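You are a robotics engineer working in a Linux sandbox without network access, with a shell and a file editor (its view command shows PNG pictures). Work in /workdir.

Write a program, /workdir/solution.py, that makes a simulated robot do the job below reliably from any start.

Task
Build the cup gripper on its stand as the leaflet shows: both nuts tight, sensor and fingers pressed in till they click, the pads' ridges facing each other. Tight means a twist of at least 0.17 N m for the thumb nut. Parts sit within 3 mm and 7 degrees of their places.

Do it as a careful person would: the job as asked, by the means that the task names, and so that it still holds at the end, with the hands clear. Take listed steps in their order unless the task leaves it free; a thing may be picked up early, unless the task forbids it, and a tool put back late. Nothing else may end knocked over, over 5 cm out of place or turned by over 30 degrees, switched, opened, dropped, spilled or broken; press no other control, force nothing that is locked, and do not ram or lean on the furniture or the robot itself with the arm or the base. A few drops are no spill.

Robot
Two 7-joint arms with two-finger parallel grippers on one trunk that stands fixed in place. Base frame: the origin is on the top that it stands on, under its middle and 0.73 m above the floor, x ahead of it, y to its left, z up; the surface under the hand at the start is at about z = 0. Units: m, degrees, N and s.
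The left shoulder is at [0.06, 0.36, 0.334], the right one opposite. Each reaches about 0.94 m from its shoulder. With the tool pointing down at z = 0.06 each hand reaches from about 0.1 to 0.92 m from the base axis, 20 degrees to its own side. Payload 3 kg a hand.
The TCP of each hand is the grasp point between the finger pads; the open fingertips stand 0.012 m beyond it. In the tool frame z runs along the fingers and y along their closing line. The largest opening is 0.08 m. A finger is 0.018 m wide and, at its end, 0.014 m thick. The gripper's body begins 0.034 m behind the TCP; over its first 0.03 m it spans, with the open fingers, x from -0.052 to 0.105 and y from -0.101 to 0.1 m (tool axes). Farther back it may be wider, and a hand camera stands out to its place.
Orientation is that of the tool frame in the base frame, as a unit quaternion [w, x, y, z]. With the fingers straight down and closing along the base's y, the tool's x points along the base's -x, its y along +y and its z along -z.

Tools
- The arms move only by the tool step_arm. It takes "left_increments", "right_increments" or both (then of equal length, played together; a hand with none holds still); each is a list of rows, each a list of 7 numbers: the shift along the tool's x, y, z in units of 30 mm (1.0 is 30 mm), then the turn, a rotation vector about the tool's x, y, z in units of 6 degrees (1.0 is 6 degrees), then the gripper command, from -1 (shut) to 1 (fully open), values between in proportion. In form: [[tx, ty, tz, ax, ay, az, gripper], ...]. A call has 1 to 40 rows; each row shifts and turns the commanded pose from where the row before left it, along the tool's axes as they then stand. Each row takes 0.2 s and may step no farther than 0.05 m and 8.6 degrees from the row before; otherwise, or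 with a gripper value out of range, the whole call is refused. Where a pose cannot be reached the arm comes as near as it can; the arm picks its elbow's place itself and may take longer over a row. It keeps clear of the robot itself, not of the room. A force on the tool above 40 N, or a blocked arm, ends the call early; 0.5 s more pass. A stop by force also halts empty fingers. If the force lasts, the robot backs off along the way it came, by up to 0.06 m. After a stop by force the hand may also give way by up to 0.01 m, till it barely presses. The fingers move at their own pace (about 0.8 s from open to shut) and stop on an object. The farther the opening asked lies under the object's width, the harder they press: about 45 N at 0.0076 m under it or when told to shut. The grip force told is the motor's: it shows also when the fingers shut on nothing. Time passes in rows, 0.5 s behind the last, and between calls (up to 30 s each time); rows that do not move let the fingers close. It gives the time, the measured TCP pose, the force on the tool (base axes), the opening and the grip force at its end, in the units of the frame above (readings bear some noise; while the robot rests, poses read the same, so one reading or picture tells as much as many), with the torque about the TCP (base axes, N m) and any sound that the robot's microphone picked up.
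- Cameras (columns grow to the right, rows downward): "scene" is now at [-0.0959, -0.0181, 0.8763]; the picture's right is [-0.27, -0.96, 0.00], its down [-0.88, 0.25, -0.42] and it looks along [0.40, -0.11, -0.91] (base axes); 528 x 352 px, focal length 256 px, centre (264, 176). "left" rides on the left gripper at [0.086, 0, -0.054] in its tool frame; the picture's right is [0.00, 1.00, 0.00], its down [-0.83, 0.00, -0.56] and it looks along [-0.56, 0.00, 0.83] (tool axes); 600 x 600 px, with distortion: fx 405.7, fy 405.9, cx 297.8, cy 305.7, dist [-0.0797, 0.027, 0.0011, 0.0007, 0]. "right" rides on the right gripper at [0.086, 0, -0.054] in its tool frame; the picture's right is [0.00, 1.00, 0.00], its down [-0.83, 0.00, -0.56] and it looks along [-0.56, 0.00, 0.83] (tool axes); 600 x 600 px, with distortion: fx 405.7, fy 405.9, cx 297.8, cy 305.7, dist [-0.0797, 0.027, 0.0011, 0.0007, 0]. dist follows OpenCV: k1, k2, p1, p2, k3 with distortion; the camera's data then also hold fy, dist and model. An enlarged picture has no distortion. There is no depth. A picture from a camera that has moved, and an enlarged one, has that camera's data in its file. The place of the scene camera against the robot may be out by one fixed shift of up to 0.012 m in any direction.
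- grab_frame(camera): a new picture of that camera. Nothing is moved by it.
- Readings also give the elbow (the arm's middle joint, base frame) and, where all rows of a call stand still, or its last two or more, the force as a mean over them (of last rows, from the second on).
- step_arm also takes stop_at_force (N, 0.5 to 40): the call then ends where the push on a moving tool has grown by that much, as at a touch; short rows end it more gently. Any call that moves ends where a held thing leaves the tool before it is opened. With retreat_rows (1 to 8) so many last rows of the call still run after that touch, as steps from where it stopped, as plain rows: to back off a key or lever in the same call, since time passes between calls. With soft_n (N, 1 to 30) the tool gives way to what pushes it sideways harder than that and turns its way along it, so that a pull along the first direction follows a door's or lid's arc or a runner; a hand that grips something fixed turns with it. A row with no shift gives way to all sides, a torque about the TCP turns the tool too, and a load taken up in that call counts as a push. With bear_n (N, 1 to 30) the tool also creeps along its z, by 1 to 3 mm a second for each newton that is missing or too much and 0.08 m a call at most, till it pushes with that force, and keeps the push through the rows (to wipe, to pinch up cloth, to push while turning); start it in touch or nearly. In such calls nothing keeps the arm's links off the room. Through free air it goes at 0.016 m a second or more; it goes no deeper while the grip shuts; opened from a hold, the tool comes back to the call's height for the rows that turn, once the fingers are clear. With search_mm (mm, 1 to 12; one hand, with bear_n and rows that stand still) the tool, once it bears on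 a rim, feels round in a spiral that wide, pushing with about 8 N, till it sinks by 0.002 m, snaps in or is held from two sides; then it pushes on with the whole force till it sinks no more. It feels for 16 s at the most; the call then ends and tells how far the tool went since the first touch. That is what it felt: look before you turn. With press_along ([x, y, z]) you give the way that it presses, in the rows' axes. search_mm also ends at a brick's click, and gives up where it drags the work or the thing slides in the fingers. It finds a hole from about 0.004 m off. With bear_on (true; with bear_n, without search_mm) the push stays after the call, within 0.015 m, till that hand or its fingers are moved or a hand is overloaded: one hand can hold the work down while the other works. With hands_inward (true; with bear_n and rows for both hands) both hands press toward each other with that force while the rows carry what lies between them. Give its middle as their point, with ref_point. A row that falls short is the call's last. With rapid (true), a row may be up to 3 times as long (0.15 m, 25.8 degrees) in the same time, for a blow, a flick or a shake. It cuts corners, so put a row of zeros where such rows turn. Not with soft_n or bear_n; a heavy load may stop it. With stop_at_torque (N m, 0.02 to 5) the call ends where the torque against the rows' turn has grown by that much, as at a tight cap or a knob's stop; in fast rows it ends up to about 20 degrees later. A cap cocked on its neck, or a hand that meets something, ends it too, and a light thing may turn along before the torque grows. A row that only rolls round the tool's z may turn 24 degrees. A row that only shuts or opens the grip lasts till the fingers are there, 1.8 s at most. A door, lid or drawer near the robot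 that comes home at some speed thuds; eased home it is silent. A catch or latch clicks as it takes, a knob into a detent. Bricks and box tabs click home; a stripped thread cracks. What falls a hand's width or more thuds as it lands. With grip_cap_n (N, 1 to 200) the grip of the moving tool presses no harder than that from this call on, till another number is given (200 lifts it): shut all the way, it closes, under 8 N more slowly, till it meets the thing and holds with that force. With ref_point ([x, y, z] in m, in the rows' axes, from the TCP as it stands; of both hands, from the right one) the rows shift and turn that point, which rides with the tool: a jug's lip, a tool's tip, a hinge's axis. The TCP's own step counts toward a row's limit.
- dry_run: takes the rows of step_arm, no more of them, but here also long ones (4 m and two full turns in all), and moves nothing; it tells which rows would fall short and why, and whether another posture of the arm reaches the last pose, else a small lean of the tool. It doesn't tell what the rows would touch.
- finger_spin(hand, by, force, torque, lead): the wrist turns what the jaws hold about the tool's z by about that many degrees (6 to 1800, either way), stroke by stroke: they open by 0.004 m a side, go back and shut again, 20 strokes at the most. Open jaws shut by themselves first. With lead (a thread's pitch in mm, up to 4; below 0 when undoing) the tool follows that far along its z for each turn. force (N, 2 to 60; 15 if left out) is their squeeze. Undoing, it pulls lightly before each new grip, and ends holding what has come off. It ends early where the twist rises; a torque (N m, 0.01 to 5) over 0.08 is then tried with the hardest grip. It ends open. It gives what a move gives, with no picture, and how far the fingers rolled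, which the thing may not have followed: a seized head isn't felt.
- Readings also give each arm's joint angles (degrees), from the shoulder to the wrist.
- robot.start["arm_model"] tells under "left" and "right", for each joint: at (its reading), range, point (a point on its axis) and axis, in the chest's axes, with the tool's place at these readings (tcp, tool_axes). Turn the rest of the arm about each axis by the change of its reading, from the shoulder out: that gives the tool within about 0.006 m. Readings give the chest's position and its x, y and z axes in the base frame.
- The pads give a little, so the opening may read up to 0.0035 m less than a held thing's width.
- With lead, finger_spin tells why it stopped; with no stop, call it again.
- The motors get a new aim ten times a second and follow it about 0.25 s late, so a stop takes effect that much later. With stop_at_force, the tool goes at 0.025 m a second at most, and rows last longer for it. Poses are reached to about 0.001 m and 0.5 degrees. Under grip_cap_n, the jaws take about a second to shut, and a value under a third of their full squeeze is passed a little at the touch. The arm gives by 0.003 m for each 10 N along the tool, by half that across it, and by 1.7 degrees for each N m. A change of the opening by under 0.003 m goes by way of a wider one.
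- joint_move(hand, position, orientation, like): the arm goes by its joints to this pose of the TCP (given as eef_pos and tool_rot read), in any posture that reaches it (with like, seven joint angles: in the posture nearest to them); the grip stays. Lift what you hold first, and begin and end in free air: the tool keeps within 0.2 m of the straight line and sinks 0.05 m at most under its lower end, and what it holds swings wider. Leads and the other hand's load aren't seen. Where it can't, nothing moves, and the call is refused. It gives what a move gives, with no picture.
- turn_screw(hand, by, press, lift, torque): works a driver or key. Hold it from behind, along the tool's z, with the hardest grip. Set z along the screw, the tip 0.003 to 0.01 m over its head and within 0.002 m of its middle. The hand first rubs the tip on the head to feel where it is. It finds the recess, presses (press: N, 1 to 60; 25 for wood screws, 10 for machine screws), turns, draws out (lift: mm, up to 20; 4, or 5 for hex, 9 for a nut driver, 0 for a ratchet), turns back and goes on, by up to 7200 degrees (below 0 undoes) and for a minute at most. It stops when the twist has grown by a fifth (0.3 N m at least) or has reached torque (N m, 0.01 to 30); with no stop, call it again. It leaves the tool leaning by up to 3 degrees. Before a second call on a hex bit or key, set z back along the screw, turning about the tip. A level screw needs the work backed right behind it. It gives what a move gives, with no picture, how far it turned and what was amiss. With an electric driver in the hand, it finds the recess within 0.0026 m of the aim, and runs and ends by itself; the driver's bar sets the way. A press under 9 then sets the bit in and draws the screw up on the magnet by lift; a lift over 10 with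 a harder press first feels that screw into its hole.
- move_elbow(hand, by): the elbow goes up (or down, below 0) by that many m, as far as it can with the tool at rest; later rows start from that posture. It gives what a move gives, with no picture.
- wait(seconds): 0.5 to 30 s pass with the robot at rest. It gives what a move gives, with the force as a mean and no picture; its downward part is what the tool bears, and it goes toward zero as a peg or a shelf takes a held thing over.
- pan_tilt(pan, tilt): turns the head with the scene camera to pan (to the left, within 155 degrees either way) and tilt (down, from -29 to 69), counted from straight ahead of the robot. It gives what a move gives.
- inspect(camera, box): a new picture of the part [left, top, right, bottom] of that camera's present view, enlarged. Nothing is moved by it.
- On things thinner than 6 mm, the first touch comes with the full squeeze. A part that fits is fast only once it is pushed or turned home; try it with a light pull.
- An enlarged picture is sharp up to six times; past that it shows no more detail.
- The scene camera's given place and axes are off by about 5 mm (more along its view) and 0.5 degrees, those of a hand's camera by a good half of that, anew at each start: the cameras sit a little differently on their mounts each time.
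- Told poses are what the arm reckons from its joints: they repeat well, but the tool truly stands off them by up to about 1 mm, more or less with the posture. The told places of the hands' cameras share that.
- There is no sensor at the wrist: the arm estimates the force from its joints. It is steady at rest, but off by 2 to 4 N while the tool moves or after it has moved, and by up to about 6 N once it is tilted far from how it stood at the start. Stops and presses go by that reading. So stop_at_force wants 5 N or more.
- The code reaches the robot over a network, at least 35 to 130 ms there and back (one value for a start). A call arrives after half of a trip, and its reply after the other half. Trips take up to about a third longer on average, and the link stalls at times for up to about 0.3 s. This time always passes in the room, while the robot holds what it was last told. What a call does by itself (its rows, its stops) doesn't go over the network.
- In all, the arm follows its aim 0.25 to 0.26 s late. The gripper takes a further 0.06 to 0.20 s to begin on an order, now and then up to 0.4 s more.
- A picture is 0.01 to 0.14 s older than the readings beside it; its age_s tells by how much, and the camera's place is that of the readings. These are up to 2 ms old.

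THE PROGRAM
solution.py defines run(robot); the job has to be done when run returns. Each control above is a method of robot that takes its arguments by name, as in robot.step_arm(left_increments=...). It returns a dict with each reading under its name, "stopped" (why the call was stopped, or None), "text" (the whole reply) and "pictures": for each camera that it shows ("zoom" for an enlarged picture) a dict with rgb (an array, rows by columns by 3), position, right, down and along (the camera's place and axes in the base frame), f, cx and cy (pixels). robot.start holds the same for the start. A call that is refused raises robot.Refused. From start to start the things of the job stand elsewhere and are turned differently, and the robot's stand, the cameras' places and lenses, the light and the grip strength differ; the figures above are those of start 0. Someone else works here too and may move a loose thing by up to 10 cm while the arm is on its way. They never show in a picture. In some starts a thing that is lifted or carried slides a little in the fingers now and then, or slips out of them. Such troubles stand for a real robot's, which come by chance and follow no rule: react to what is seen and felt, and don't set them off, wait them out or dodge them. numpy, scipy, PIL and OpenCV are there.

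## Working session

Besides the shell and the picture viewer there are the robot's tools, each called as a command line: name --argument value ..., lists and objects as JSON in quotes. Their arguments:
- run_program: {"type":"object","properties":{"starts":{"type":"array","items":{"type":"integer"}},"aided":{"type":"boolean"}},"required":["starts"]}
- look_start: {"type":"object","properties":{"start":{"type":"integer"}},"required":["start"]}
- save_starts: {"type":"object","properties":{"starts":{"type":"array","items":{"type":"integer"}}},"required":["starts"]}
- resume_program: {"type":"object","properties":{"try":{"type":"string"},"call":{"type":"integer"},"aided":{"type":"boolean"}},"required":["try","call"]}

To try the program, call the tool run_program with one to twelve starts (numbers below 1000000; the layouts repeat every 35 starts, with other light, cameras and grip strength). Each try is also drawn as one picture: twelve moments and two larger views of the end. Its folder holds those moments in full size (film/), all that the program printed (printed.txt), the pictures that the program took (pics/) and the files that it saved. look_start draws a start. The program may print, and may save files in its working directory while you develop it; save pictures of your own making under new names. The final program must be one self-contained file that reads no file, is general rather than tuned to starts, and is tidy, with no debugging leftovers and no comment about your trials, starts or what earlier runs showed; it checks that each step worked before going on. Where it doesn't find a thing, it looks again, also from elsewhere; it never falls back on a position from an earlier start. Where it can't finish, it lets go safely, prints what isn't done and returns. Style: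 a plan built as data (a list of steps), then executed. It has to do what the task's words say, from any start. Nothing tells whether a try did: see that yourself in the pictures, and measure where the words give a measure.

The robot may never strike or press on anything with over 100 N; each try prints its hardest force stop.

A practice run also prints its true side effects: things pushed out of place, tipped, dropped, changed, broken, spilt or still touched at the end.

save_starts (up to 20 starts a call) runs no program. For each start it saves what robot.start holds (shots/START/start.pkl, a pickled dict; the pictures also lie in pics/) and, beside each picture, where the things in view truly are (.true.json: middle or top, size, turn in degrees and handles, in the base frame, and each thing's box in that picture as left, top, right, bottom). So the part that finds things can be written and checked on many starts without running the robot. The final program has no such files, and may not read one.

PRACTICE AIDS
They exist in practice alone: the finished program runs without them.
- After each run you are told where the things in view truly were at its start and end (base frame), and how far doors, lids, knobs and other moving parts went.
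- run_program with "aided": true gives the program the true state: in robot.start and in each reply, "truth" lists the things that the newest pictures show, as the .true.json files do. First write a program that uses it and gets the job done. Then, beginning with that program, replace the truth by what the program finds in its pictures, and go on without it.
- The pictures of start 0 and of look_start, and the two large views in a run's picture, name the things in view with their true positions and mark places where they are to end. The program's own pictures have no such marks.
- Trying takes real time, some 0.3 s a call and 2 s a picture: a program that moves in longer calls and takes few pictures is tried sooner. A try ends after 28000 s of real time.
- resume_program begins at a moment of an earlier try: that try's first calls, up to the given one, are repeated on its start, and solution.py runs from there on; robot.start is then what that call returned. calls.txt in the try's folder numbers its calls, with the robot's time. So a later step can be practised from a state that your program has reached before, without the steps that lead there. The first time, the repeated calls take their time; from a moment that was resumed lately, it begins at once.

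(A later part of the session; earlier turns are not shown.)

```bash
cd /workdir && cat src/40_arm.py src/50_room.py src/55_table.py
```

```text
# -------------------------------------------------------------------- arms

POINTING_DOWN = np.diag([-1.0, 1.0, -1.0, 1.0])
FULL_OPENING = 80.0
FINGERTIP = 12.0
PAD = 18.0
RELEASE = 5.0
ROW_UNITS = (30, 30, 30, 6, 6, 6)
MOST_ROWS = 40
JOINT_MARGINS = (6, 6, 6, 3, 6, 6, 8)


def hand_pose(x, y, z, yaw, tilt=0.0):
    """The tool pointing down. Its camera looks along `yaw`, and more steeply with `tilt`."""
    return level(x, y, z, yaw) @ POINTING_DOWN @ twist((0, 0, 0, 0, tilt, 0))


@functools.lru_cache
def jaws(opening):
    """The fingers and the palm, in the tool's frame."""
    return Body([box(half_x, half_y, top, tip, y=side * (opening / 2 + half_y)) for side in (-1, 1)
                 for half_x, half_y, top, tip in ((9, 7.25, -6, FINGERTIP), (11, 10.5, -34, -6))]
                + [box(21, 103, -100, -34)])


@functools.lru_cache
def whole_hand(opening):
    """The jaws with the box behind them, the camera and the wrist."""
    return Body(jaws(opening).solids + [box(17, 21, -80, -33, x=-37), box(44, 24, -100, -40, x=65),
                                        Prism(circle(75, corners=12), -300, -100)])


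def backed(tool, distance):
    """The tool's pose, drawn back along its fingers."""
    return tool @ level(z=-distance)


def line(start, goal, stride=40.0):
    """Poses along a straight line, without the start."""
    step = offset(start, goal)
    count = int(np.ceil(max(norm(step[:3]) / stride, norm(step[3:]) / 7.5, 1e-6)))
    return [start @ twist(step * (i + 1) / count) for i in range(count)]


def camera_frame(picture):
    axes = np.c_[picture["right"], picture["down"], picture["along"]]
    return frame(1000 * np.asarray(picture["position"]), Rotation.from_matrix(axes).as_matrix())


class Chain:
    """The joints of one arm."""

    def __init__(self, model, chest):
        self.rest, self.range = np.array(model["at"]), np.array(model["range"])
        self.points = 1000 * (np.array(model["point"]) + chest)
        self.axes = unit(np.array(model["axis"]))
        self.tool = frame(1000 * (np.array(model["tcp"]) + chest), np.array(model["tool_axes"]).T)
        self.base = self.points[0, :2]

    def forward(self, joints):
        """The tool's frame, and a point and the direction of each joint's axis."""
        turn, shift, points, axes = np.eye(3), np.zeros(3), [], []
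        for point, axis, angle in zip(self.points, self.axes, joints - self.rest):
            points.append(turn @ point + shift)
            axes.append(turn @ axis)
            turn = turn @ rotation(axis * angle)
            shift = points[-1] - turn @ point
        return frame(shift, turn) @ self.tool, np.array(points), np.array(axes)

    def links(self, joints):
        """Roomy (body, pose) pairs round the upper arm, the forearm and the hand."""
        tool, points, _ = self.forward(joints)
        pairs = []
        for a, b, radius in ((points[1], points[3], 115), (points[3], points[5], 100), (points[5], points[6], 75)):
            axes = Rotation.align_vectors([b - a], [(0, 0, 1)])[0].as_matrix()
            pairs.append((Body([Prism(circle(radius, corners=8), -80, norm(b - a) + 80)]), frame(a, axes)))
        return pairs + [(whole_hand(FULL_OPENING), tool)]

    def bearing(self, pose):
        x, y = pose[:2, 3] - self.base
        return np.degrees(np.arctan2(y, x))

    def solve(self, pose, near=None, swings=(0,)):
        """Joint angles for the pose: near the given ones, or else with the elbow as upright as can be. Or None."""
        if near is not None:
            return self.converge(pose, near, 0)
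        sense = np.sign(self.axes[0, 2])
        bearing = self.bearing(pose)
        roll = -sense * wrap(np.degrees(np.arctan2(-pose[0, 1], pose[1, 1])) - bearing)
        for swing in swings:
            seed = [sense * bearing - 70 * swing, -40 if swing else 10, 50 * swing, 165 if swing else 135,
                    80 * swing, 60 if swing else 35, roll - 90 * swing]
            seed[6] = self.range[6].mean() + wrap(seed[6] - self.range[6].mean())
            joints = self.converge(pose, np.array(seed, float), 0 if swing else 6)
            if joints is not None:
                return joints
        return None

    def converge(self, pose, joints, upright_turns):
        low, high = (self.range + np.outer(JOINT_MARGINS, (1, -1))).T
        joints = np.clip(joints, low, high)
        for turn in range(30):
            tool, points, axes = self.forward(joints)
            error = np.r_[(pose[:3, 3] - tool[:3, 3]) / 300, cv2.Rodrigues(pose[:3, :3] @ tool[:3, :3].T)[0][:, 0]]
            if turn >= upright_turns and norm(error) < 1e-3:
                return joints
            jacobian = np.r_[np.cross(axes, tool[:3, 3] - points).T / 300, axes.T]
            wish = np.eye(7)[2] * -0.5 * np.radians(joints[2]) * (turn < upright_turns)
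            for _ in range(2):
                inverse = jacobian.T @ inv(jacobian @ jacobian.T + 1e-3 * np.eye(6))
                step = np.degrees(inverse @ error + wish - inverse @ jacobian @ wish)
                stuck = ((joints <= low) & (step < 0)) | ((joints >= high) & (step > 0))
                if not stuck.any():
                    break
                jacobian = jacobian * ~stuck
            joints = np.clip(joints + step * min(1.0, 20 / max(abs(step).max(), 1e-6)), low, high)
        return None


class Arm:
    """One arm with its gripper and camera. `aim` is the pose that it was last told to take."""

    def __init__(self, robot, name):
        self.robot, self.name = robot, name
        self.chain = Chain(robot.start["arm_model"][name], np.array(robot.start["chest position"]))
        self.side = 1 if name == "left" else -1
        self.lens = robot.start["pictures"][name]
        self.read(robot.start)
        self.aim, self.opening, self.load, self.still = self.pose, FULL_OPENING, None, True
        self.mount = inv(self.pose) @ camera_frame(self.lens)
        self.parking = level(*self.chain.base, 0, 60 * self.side) @ hand_pose(420, 0, 380, 0)

    def read(self, reply):
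        w, x, y, z = reply[self.name + "_tool_rot"]
        self.pose = frame(1000 * np.array(reply[self.name + "_eef_pos"]), Rotation.from_quat([x, y, z, w]).as_matrix())
        self.width = 1000 * reply[self.name + "_width"]
        self.joints = np.array(reply[self.name + "_joint angles"])
        self.text = reply["text"]
        self.force = np.array(reply[self.name + "_contact_force"]); self.reply = reply  # dev
        return reply

    def call(self, control, **arguments):
        self.still = control == "wait"
        return self.read(getattr(self.robot, control)(**arguments))

    def rows(self, poses):
        grip = float(np.clip(2 * self.opening / FULL_OPENING - 1, -1, 1))
        steps = [offset(a, b) / ROW_UNITS for a, b in zip([self.aim] + poses, poses)]
        return {self.name + "_increments": [[*step.tolist(), grip] for step in steps]}

    def play(self, poses, **options):
        """Steps through the poses, one row each. Tells whether it got to the last one."""
        for first in range(0, len(poses), MOST_ROWS):
            some = poses[first:first + MOST_ROWS]
            stopped = self.call("step_arm", **self.rows(some), **options)["stopped"]
            error = offset(some[-1], self.pose)
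            if stopped or norm(error[:3]) > 12 or norm(error[3:]) > 5:
                trace("   stop", self.name, (stopped or self.text[:200])[:110], error)  # dev
                self.aim = self.pose
                return False
            self.aim = some[-1]
        return True

    def move(self, *goals, stride=40.0, **options):
        poses = [self.aim]
        for goal in goals:
            poses += line(poses[-1], goal, stride)
        return self.play(poses[1:], **options)

    def follow(self, path):
        """Moves along closely spaced poses in rows of full length."""
        kept = [self.aim]
        for pose, after in zip(path, path[1:]):
            if len(line(kept[-1], after)) > 1:
                kept.append(pose)
        return self.move(*kept[1:], path[-1])

    def can_follow(self, path):
        """Whether the robot finds that it can take the path without touching itself."""
        some = [path[int(i)] for i in np.linspace(0, len(path) - 1, min(len(path), MOST_ROWS))]
        try:
            text = self.robot.dry_run(**self.rows(some))["text"]
        except self.robot.Refused as e:
            trace("   refused", e)  # dev
            return False
        if "every row is in reach" not in text: trace("   dry", text[:400])  # dev
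        return "every row is in reach" in text

    def settle(self, goal):
        """Goes to a pose nearby, and takes out the miss that friction leaves."""
        arrived = self.move(goal, stride=10, stop_at_force=12)
        for _ in range(4):
            miss = offset(self.pose, goal)
            trace("   miss", miss)  # dev
            if not arrived or norm(miss[:3]) < 0.35 and norm(miss[3:]) < 0.3:
                break
            arrived = self.move(self.aim @ twist(0.8 * miss))
        return arrived

    def set_opening(self, opening, **options):
        self.opening = float(np.clip(opening, 0, FULL_OPENING))
        return self.play([self.aim], **options)

    def jump(self, pose):
        """Goes through free air by the joints. Tells whether it got there."""
        joints = self.chain.solve(pose)
        if joints is None:
            return False
        x, y, z, w = Rotation.from_matrix(pose[:3, :3]).as_quat().tolist()
        try:
            self.call("joint_move", hand=self.name, position=(pose[:3, 3] / 1000).tolist(),
                      orientation=[w, x, y, z], like=joints.tolist())
        except self.robot.Refused:
            return False
        arrived = norm(offset(pose, self.pose)) < 4
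        self.aim = pose if arrived else self.pose
        return arrived

    def picture(self, corners):
        """An enlarged picture of that part of the hand camera's view, taken at rest."""
        if not self.still:
            self.call("wait", seconds=0.5)
        reply = self.robot.inspect(camera=self.name, box=[int(round(corner)) for corner in corners])
        return View(reply["pictures"]["zoom"], self.pose @ self.mount)

    def look(self, points, margin=6.0):
        """An enlarged picture that holds the points."""
        local = apply(inv(self.pose @ self.mount), points)
        flat = local[:, :2] / np.maximum(local[:, 2:], 20)
        squared = np.minimum(np.sum(flat ** 2, axis=1, keepdims=True), 1.5)
        bent = flat * (1 + self.lens["dist"][0] * squared + self.lens["dist"][1] * squared ** 2)
        pixels = self.lens["f"] * bent + (self.lens["cx"], self.lens["cy"])
        size = self.lens["rgb"].shape[0]
        low, high = np.clip(pixels.min(axis=0), 0, size), np.clip(pixels.max(axis=0), 0, size)
        half = np.clip((high - low).max() / 2 + margin * self.lens["f"] / max(local[:, 2].mean(), 20), 50, size / 2)
        middle = np.clip((low + high) / 2, half, size - half)
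        return self.picture(np.r_[middle - half, middle + half])

    def screens(self):
        """What of the hand and its load may hide things from its camera."""
        return [(jaws(round(self.width)), self.pose)] + ([self.load.seen_from(self.pose).solid] if self.load else [])
# ------------------------------------------------------------ keeping clear

PLENTY = 12.0
MARGINS = dict(leaflet=5.0, notebook=3.0)
LOOSE_MARGIN = 1.5
ROBOT_MARGIN = 6.0


class Obstacles:
    """Points to keep clear of, each with the margin that it wants."""

    def __init__(self, arm, loose, fixed):
        clouds = [(thing.cloud, MARGINS.get(thing.kind, LOOSE_MARGIN)) for thing in loose]
        clouds += [(thing.cloud, 0.0) for thing in fixed] + [(TRUNK[arm.name].cloud, ROBOT_MARGIN)]
        self.points = np.vstack([points for points, _ in clouds])
        self.margins = np.concatenate([np.full(len(points), margin) for points, margin in clouds])
        self.tree = cKDTree(self.points)

    def room(self, *solids):
        """How far the (body, pose) pairs stay beyond all margins, up to PLENTY."""
        least = PLENTY
        for body, pose in solids:
            near = self.tree.query_ball_point(apply(pose, body.middle), body.radius + 2 * PLENTY, return_sorted=False)
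            points, margins = apply(inv(pose), self.points[near]), self.margins[near]
            close = np.all((points > body.low - 2 * PLENTY) & (points < body.high + 2 * PLENTY), axis=1)
            if close.any():
                least = min(least, (body.distance(points[close]) - margins[close]).min())
        return least

    def hand_room(self, tool, opening, load=None):
        """The room round the hand and the thing in it; below zero too where the hand would touch the table."""
        hand = whole_hand(round(opening))
        if apply(tool, hand.corners)[:, 2].min() < 1.5:
            return -1.0
        return self.room((hand, tool), *([load.seen_from(tool).solid] if load else []))

    def clear_of_forearm(self, points):
        """Whether the arm keeps clear from its elbow to its wrist, given the points of its joints."""
        return self.tree.query(np.linspace(points[3], points[5], 8))[0].min() > 62
# --------------------------------------------------------------- the table

LIKELY = 0.22
SOCKETS = [level(x, 0, 12) for x in (-62, 62)]


def overlap(a, b):
    """Whether two things would stand in each other."""
    if norm(a.middle - b.middle) > a.shape.radius + b.shape.radius or {a.kind, b.kind} == {"finger", "holder"}:
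        return False
    small, large = sorted((a, b), key=lambda thing: thing.shape.radius)
    points = small.cloud[::5]
    shadow = np.any([Prism(solid.outline, -999, 999).distance(apply(inv(large.pose), points)) < 1
                     for solid in large.shape.solids], axis=0)
    return shadow.mean() > 0.25 and points[:, 2].min() < large.corners[:, 2].max() - 2


@dataclass(eq=False)
class Built(Thing):
    """A part on the stand: where it was seen and where it belongs, both in the stand's frame."""
    seat: np.ndarray = field(default_factory=level)


class Table:
    """What is known of the things on the table."""

    def __init__(self):
        self.loose, self.leaflet, self.stand = [], None, None
        self.built = [Built("stand", level())]

    @property
    def assembly(self):
        return [thing.seen_from(self.stand) for thing in self.built]

    def of_kind(self, kind):
        return sorted((thing for thing in self.loose if thing.kind == kind), key=lambda thing: -thing.score)

    def obstacles(self, arm, but=None, more=()):
        return Obstacles(arm, [thing for thing in self.loose if thing is not but] + [self.leaflet],
                         self.assembly + list(more))

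    def screens(self, arm):
        """What is sure to be there and may hide things from the arm's camera."""
        return arm.screens() + [thing.solid for thing in self.assembly + [self.leaflet]] + [(TRUNK[arm.name], np.eye(4))]

    def take_in(self, view, screens, kinds):
        """Brings the things of these kinds up to date from a picture."""
        found = [thing for kind in kinds - {"finger"} for thing in detect(view, kind, screens)]
        for holder in found:
            if holder.kind == "holder" and holder.score > LIKELY:
                found += [pin_down(view, "finger", holder.pose @ socket, 180, screens, 2, (0,)) for socket in SOCKETS]
        known = [thing for thing in self.loose if not is_gone(view, thing, screens)]
        self.loose = []
        for thing in sorted(found + known, key=lambda thing: -thing.score * (1.4 if thing in found else 1)
                            * (1 + thing.shape.radius / 100)):
            if thing.score > LIKELY and not any(overlap(thing, other) for other in self.loose):
                self.loose.append(thing)
```

```bash
cd /workdir && cat src/60_planning.py src/70_survey.py
```

```text
# ---------------------------------------------------------------- planning

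STAND_OFF = 70.0
LIFT_OFF = dict(finger=22)
ALL_ROUND = tuple(range(0, 360, 15))
ACROSS = (90, 270)
TILTS = ((0, 12, 24, -12), (36, 45, -22))
SKEWS = ((0,), (-15, 15), (-30, 30))
TRAVEL_HEIGHTS = (90, 150, 220, 280, 340)
PLACES = np.array(list(itertools.product(range(200, 561, 30), range(-390, 391, 30))), float)
HUBS = np.array(list(itertools.product((300, 420), (-220, 0, 220), (260,))), float)


@dataclass(frozen=True)
class Grip:
    """The part's width between the jaws, the fingertips' height on it, and the hand's yaws and place along it."""
    width: float
    tips: float
    yaws: tuple = (0, 180)
    x: float = 0.0
    for_fitting: bool = True

    def tool(self, pose, yaw, tilt):
        """The hand on a part at that pose; None where the jaws would not close along a level line."""
        closing = pose[:3, :3] @ rotation((0, 0, yaw))[:, 1]
        if abs(closing[2]) > 0.1:
            return None
        pad = apply(pose, (self.x, 0, self.tips + PAD / 2))
        corner = PAD / 2 * (np.cos(np.radians(tilt)) + abs(np.sin(np.radians(tilt))))
        pad[2] = max(pad[2] + (corner - PAD / 2) * (pose[2, 2] > 0.9), corner + 2)
        return backed(hand_pose(*pad, np.degrees(np.arctan2(-closing[0], closing[1])), tilt), FINGERTIP - PAD / 2)


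GRIPS = dict(
    disc=[Grip(58, 3, ALL_ROUND)],
    ring=[Grip(58, 2.5, ALL_ROUND)],
    motor=[Grip(58, 20, ALL_ROUND)],
    rail=[Grip(52, 4)] + [Grip(52, 4, x=x, for_fitting=False) for x in (-25, 25, -50, 50)],
    pinion=[Grip(16, 5.5, ALL_ROUND)],
    slide=[Grip(38, 12.5), Grip(24, 12.5, ACROSS, for_fitting=False)],
    stop=[Grip(20, 12.5), Grip(12, 12.5, ACROSS, for_fitting=False)],
    cover=[Grip(52, 2), Grip(64, 2, ACROSS, for_fitting=False)],
    nut=[Grip(22, 5, ALL_ROUND)],
    sensor=[Grip(14, 14, ALL_ROUND)],
    finger=[Grip(22, 36), Grip(8, 36, ACROSS)],
    pad=[Grip(31, 12), Grip(24, 12, ACROSS, 3, for_fitting=False)],
)


@dataclass(eq=False)
class Grasp:
    """One way to take a part: with which arm, where the tool goes, and how far the jaws are open on the way.

    Jaws that come at a skew turn the part as they shut."""
    arm: Arm
    part: Thing
    grip: Grip
    tool: np.ndarray
    skew: float
    opening: float
    cost: float

    @property
    def load(self):
        """The part in the tool's frame."""
        return Load(self.part.kind, inv(self.tool) @ self.part.pose, grip=self.grip)


@dataclass(eq=False)
class Load(Thing):
    """A part in the jaws, with its pose in the tool's frame. `bias` is what a fit of it is off by when it has not slid."""
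    grip: Grip = None
    bias: np.ndarray = field(default_factory=level)


def strain(arm, obstacles, *poses):
    """How awkward a run of tool poses is for the arm with its elbow up; infinite where it is out of reach."""
    joints, worst = None, 0.0
    for pose in poses:
        joints = arm.chain.solve(pose, joints)
        if joints is None or abs(joints[2]) > 25 or not obstacles.clear_of_forearm(arm.chain.forward(joints)[1]):
            return np.inf
        spare = np.minimum(joints - arm.chain.range[:, 0], arm.chain.range[:, 1] - joints)
        worst = max(worst, np.sum(np.maximum(20 - spare, 0)) + max(50 - joints[3], 0) + abs(joints[2]) / 2)
    return worst


def way_out(tool, kind):
    """The poses by which a part is lifted off the table or out of its socket."""
    return [lifted(backed(tool, distance), LIFT_OFF.get(kind, 6)) for distance in (0, 12, 30, STAND_OFF)]


def grasps(part, obstacles, tilts, skews=(0,)):
    """The ways to take the part. `obstacles` holds those of each arm."""
    for arm, grip, tilt, skew in itertools.product(obstacles, GRIPS[part.kind], tilts, skews):
        for yaw in grip.yaws if skew == 0 or grip.yaws is not ALL_ROUND else ():
            tool = grip.tool(part.pose, yaw + skew, tilt)
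            cost = np.inf if tool is None else strain(arm, obstacles[arm], tool, backed(tool, STAND_OFF + 10))
            if cost == np.inf:
                continue
            width = (grip.width + PAD * abs(np.sin(np.radians(skew)))) / np.cos(np.radians(skew))
            for slack in (14, 8, 5):
                opening = min(width + slack, FULL_OPENING)
                room = min(obstacles[arm].hand_room(backed(tool, way), opening) for way in (0, 20, 45, STAND_OFF))
                if room > 1.5:
                    break
            cost += abs(tilt) + abs(skew) + abs(grip.x) / 3 + 2 * (14 - slack) + 40 / (1 + max(room, 0))
            grasp = Grasp(arm, part, grip, tool, skew, opening, cost)
            if room > 0 and opening > width + 4 and all(obstacles[arm].hand_room(pose, grip.width, grasp.load) > -1
                                                        for pose in way_out(tool, part.kind)[1:]):
                yield grasp


@dataclass(eq=False)
class Fitting:
    """How a held part goes on the stand: its seat in the stand's frame, and how far above it the jaws let go."""
    seat: np.ndarray
    drop: float
    cost: float


def best_fitting(arm, load, step, seats, stand, obstacles):
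    """The easiest way to bring a part, as it is held, to one of the seats; or None."""
    period = LOOKS[load.kind].period
    turns = (0, 180) if period == 180 else (0,)
    if period < 90:
        turns = np.array([0, 180]) - yaw_of(inv(load.pose) @ level(yaw=90)) + 90
    found = []
    for seat, turn in itertools.product(seats if load.grip.for_fitting else (), turns):
        tool = stand @ seat @ level(yaw=turn) @ inv(load.pose)
        lean = np.degrees(np.arccos(min(-tool[2, 2], 1)))
        if lean > step.lean:
            continue
        rolls = [level(yaw=roll) for roll in step.rolls]
        cost = strain(arm, obstacles, lifted(tool, step.entry + 40), tool, *(tool @ roll for roll in rolls))
        for drop in np.arange(0, step.drop + 0.1, 1.0) if cost < np.inf else ():
            if all(obstacles.hand_room(backed(lifted(tool, drop), way), load.grip.width + RELEASE) > 0.4
                   for way in (0, 15, 45)):
                found.append(Fitting(seat @ level(yaw=turn), drop, cost + lean + 2 * drop))
                break
    return min(found, key=lambda fitting: fitting.cost, default=None)


def resting(shape, pose):
    """The pose on the table, over the origin, that lies nearest to this one."""
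    up = pose[2, :3]
    face = np.sign(up) * (abs(up) == abs(up).max())
    turn = Rotation.align_vectors([(0, 0, 1)], [pose[:3, :3] @ face])[0].as_matrix() @ pose[:3, :3]
    corners = shape.corners @ turn.T
    return frame((*-(turn @ shape.middle)[:2], -corners[:, 2].min()), turn)


def sweep(chain, first, last, start, goal):
    """Tool poses from start to goal along the path that the joints take from their first angles to their last."""
    shares = np.linspace(0, 1, 2 + int(abs(last - first).max() / 2.5))
    poses = [chain.forward(first + share * (last - first))[0] for share in shares]
    before, after = offset(poses[0], start), offset(poses[-1], goal)
    poses = [pose @ twist(before + share * (after - before)) for pose, share in zip(poses, shares)]
    return [lifted(pose, start[2, 3] + share * (goal[2, 3] - start[2, 3]) - pose[2, 3])
            for pose, share in zip(poses, shares)]


def leg(chain, start, joints, goal, room):
    """Closely spaced poses that lead the tool to the goal, as low as `room` allows; or None."""
    def raised(pose, solve):
        ends = [pose] + [backed(pose, (pose[2, 3] - height) / min(pose[2, 2], -0.5))
                         for height in TRAVEL_HEIGHTS if height > pose[2, 3] + 10]
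        return [(end, angles) for end in ends for angles in [solve(end)] if angles is not None]

    tight = [(end, min(room(end), 2) - 1) for end in (start, goal)]

    def clear(pose):
        return room(pose) >= min(PLENTY - 2, *(least + norm(pose[:3, 3] - end[:3, 3]) / 20 if gap(pose, end) > 5 else least
                                               for end, least in tight))

    pairs = itertools.product(raised(start, lambda pose: chain.solve(pose, joints)), raised(goal, chain.solve))
    for (up, first), (over, last) in sorted(pairs, key=lambda pair: pair[0][0][2, 3] + pair[1][0][2, 3]):
        path = line(start, up, 20) + sweep(chain, first, last, up, over) + line(over, goal, 20)
        if all(clear(pose) for pose in path[len(path) // 2::3] + path):
            return path
    return None


def routes(arm, goal, obstacles, opening):
    """Ways for the hand to the goal: the direct one, then those on which it turns at a place with more room."""
    def room(pose):
        return obstacles.hand_room(pose, opening, arm.load)

    hubs = sorted(HUBS, key=lambda hub: norm(hub - arm.aim[:3, 3]) + norm(hub - goal[:3, 3]))
    for stations in [[goal]] + [[frame(hub, arm.aim[:3, :3]), frame(hub, goal[:3, :3]), goal] for hub in hubs]:
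        path, joints = [arm.aim], arm.joints
        for station in stations:
            poses = leg(arm.chain, path[-1], joints, station, room) if station is goal or room(station) > 5 else None
            if poses is None:
                break
            path, joints = path + poses, arm.chain.solve(station)
        else:
            yield path[1:]
# ----------------------------------------------------- getting about, looking

WHOLE = (0, 0, 600, 600)
QUARTERS = [(x, y, x + 340, y + 340) for y in (0, 200) for x in (0, 260)]
HALVES = [(0, 90, 350, 440), (250, 90, 600, 440)]
LOOKOUTS = [((310, 110, 400, 0, 34), QUARTERS), ((400, 120, 380, 0, 12), HALVES),
            ((430, 420, 380, 0, 12), HALVES), ((350, 430, 400, 0, 34), QUARTERS)]
MORE_LOOKOUTS = [((300, 100, 300, -90, 20), QUARTERS), ((480, 180, 320, -70, 20), QUARTERS),
                 ((520, 380, 320, 0, 20), QUARTERS), ((360, 440, 300, 60, 20), QUARTERS)]
CALIBRATION = [(-170, 0, 20), (-85, 15, -20), (0, 30, -50), (0, 0, -10), (85, 0, 10)]


class Setback(Exception):
    """Something did not go as planned."""


class Surveyor:
    """Moves the hands about, one at a time, and keeps the knowledge of the table up to date."""

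    def __init__(self, robot):
        self.robot, self.table = robot, Table()
        self.arms = [Arm(robot, name) for name in ("left", "right")]
        self.active, self.wanted = None, set(GRIPS)

    def travel(self, arm, goal, opening=None):
        if self.active not in (None, arm):
            self.park()
        ways = routes(arm, goal, self.table.obstacles(arm), max(arm.width, opening or 0))
        path = next(filter(arm.can_follow, ways), None)
        if path is None:
            raise Setback(f"the {arm.name} hand has no way there")
        self.active, arm.opening = arm, opening or arm.opening
        if not arm.follow(path):
            raise Setback(f"the {arm.name} hand was stopped on its way")

    def park(self):
        if self.active:
            self.travel(self.active, self.active.parking)
            self.active = None

    def look_round(self, arm, corners=WHOLE):
        view, screens = arm.picture(corners), self.table.screens(arm)
        self.table.take_in(view, screens, self.wanted | {"holder", "notebook"})
        show("round", view, self.table.loose + [self.table.leaflet], arm.screens())  # dev
        return view

    def sweep(self, arm, lookouts):
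        """Looks over the arm's side of the table. Gives the pictures, each with what hid things in it."""
        views = []
        for (x, y, z, yaw, tilt), tiles in lookouts:
            with contextlib.suppress(Setback):
                self.travel(arm, hand_pose(x, y * arm.side, z, yaw * arm.side, tilt), FULL_OPENING)
                views += [(self.look_round(arm, tile), arm.screens()) for tile in tiles]
        return views

    def overlook(self):
        """Finds the leaflet, the stand and the notebook roughly, with the head's camera."""
        table = self.table
        screens = [(TRUNK["left"], np.eye(4))] + [link for arm in self.arms for link in arm.chain.links(arm.joints)]
        for pan in (0, -20, 20):
            self.robot.pan_tilt(pan=pan, tilt=65)
            self.robot.wait(seconds=0.5)
            picture = self.robot.grab_frame(camera="scene")["pictures"]["scene"]
            whole = View(picture, camera_frame(picture))
            table.leaflet, stands = detect_leaflet(whole, screens), []
            for middle in np.array([(350, 0, 0), (560, 400, 0), (560, -400, 0)]):
                half = 250 * whole.scale(middle) * whole.size / whole.size[0]
                pixel = np.clip(whole.project(middle), half, whole.size - half)
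                corners = [int(round(corner)) for corner in (*(pixel - half), *(pixel + half))]
                picture = self.robot.inspect(camera="scene", box=corners)["pictures"]["zoom"]
                view = View(picture, camera_frame(picture))
                stands += detect(view, "stand", screens + [table.leaflet.solid])
                table.take_in(view, screens + [table.leaflet.solid], {"notebook"})
            stands = [stand for stand in stands if stand.score > 0.3]
            if stands and table.leaflet.score > 0.35:
                table.stand = upright(max(stands, key=lambda stand: stand.score).pose)
                return
        raise Setback("the stand and the leaflet are not to be seen")

    def sight_stand(self, arm, reach):
        """The stand's pose as the hand's camera shows it, and the weights of its six freedoms."""
        shape, screens = SHAPES["stand"], arm.screens()
        view = arm.look(apply(self.table.stand, shape.corners), reach)
        poses = [self.table.stand @ level(yaw=yaw) for yaw in np.arange(-4, 4.1, 1.0)]
        guesses = [fit([(view, screens)], shape, pose, (9, 9, 6, 1, 1, 3), (4, 3, 2, 1.5, 1, 0.7, 0.5, 0.35, 0.35))
                   for _, pose in search(view, shape, poses, FLAT, reach, 1.5, screens, 3)]
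        pose = max(guesses, key=lambda guess: edge_score(view, shape, guess, screens), default=None)
        if pose is None or edge_score(view, shape, pose, screens) < 0.35:
            raise Setback("the stand does not show in the hand's camera")
        show("stand", view, [Thing("stand", pose)], screens)  # dev
        rows = 0.3 * edge_equations(view, shape, pose, screens, 0.35)[0]
        doubt = inv(rows.T @ rows) + np.diag([0.25, 0.25, 0.25, 0.07, 0.07, 0.07]) ** 2
        return pose, np.linalg.cholesky(inv(doubt)).T

    def calibrate(self, arm):
        """Finds where the camera sits on the hand, from pictures of the stand taken from all round."""
        table, sightings = self.table, []
        for turn, tilt, back in CALIBRATION:
            spot = level(*table.stand[:2, 3], 0, arm.chain.bearing(table.stand) + turn)
            with contextlib.suppress(Setback):
                self.travel(arm, spot @ hand_pose(-back, 0, 190, 0, tilt), FULL_OPENING)
                pose, weights = self.sight_stand(arm, 16 if sightings else 36)
                camera, table.stand = arm.pose @ arm.mount, upright(pose)
                sightings.append((camera, inv(camera) @ pose, weights))
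        if len(sightings) < 3:
            raise Setback(f"the {arm.name} camera could not be calibrated")

        def misses(values):
            stand, change = table.stand @ twist(values[6:]), twist(values[:6])
            return np.concatenate([weights @ offset(stand, camera @ change @ seen) for camera, seen, weights in sightings]
                                  + [values / (4, 4, 4, 0.4, 0.4, 0.4, 20, 20, 0.6, 0.05, 0.05, 9)])

        values = least_squares(misses, np.zeros(12), loss="soft_l1", f_scale=2).x
        trace("cal", arm.name, len(sightings), values, round(np.sum(misses(values) ** 2), 1))  # dev
        arm.mount, table.stand = arm.mount @ twist(values[:6]), upright(table.stand @ twist(values[6:]))

    def survey(self):
        """Clears the head's view, calibrates both hand cameras, and finds what is on the table."""
        table = self.table
        for arm in self.arms:
            arm.move(lifted(arm.aim, max(0, arm.parking[2, 3] - arm.aim[2, 3])))
        for arm in self.arms * 2:
            if gap(arm.pose, arm.parking) > 20:
                arm.jump(arm.parking)
        if any(gap(arm.pose, arm.parking) > 20 for arm in self.arms):
            raise Setback("the arms could not be moved aside")
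        self.overlook()
        views, from_head = [], table.stand
        for arm in self.arms:
            self.calibrate(arm)
            if not views:
                shift = frame(table.stand[:3, 3] - from_head[:3, 3])
                table.leaflet, table.loose = table.leaflet.seen_from(shift), [t.seen_from(shift) for t in table.loose]
            views += self.sweep(arm, LOOKOUTS)
        before = table.leaflet.pose  # dev
        table.leaflet.pose = fit(views, *table.leaflet.solid, (10, 1, 10, 0, 2, 0), (12, 8, 5, 3, 2, 2))
        trace("leaflet", table.leaflet.pose[:2, 3], offset(before, table.leaflet.pose))  # dev
        trace("found", listing(table.loose))  # dev
```

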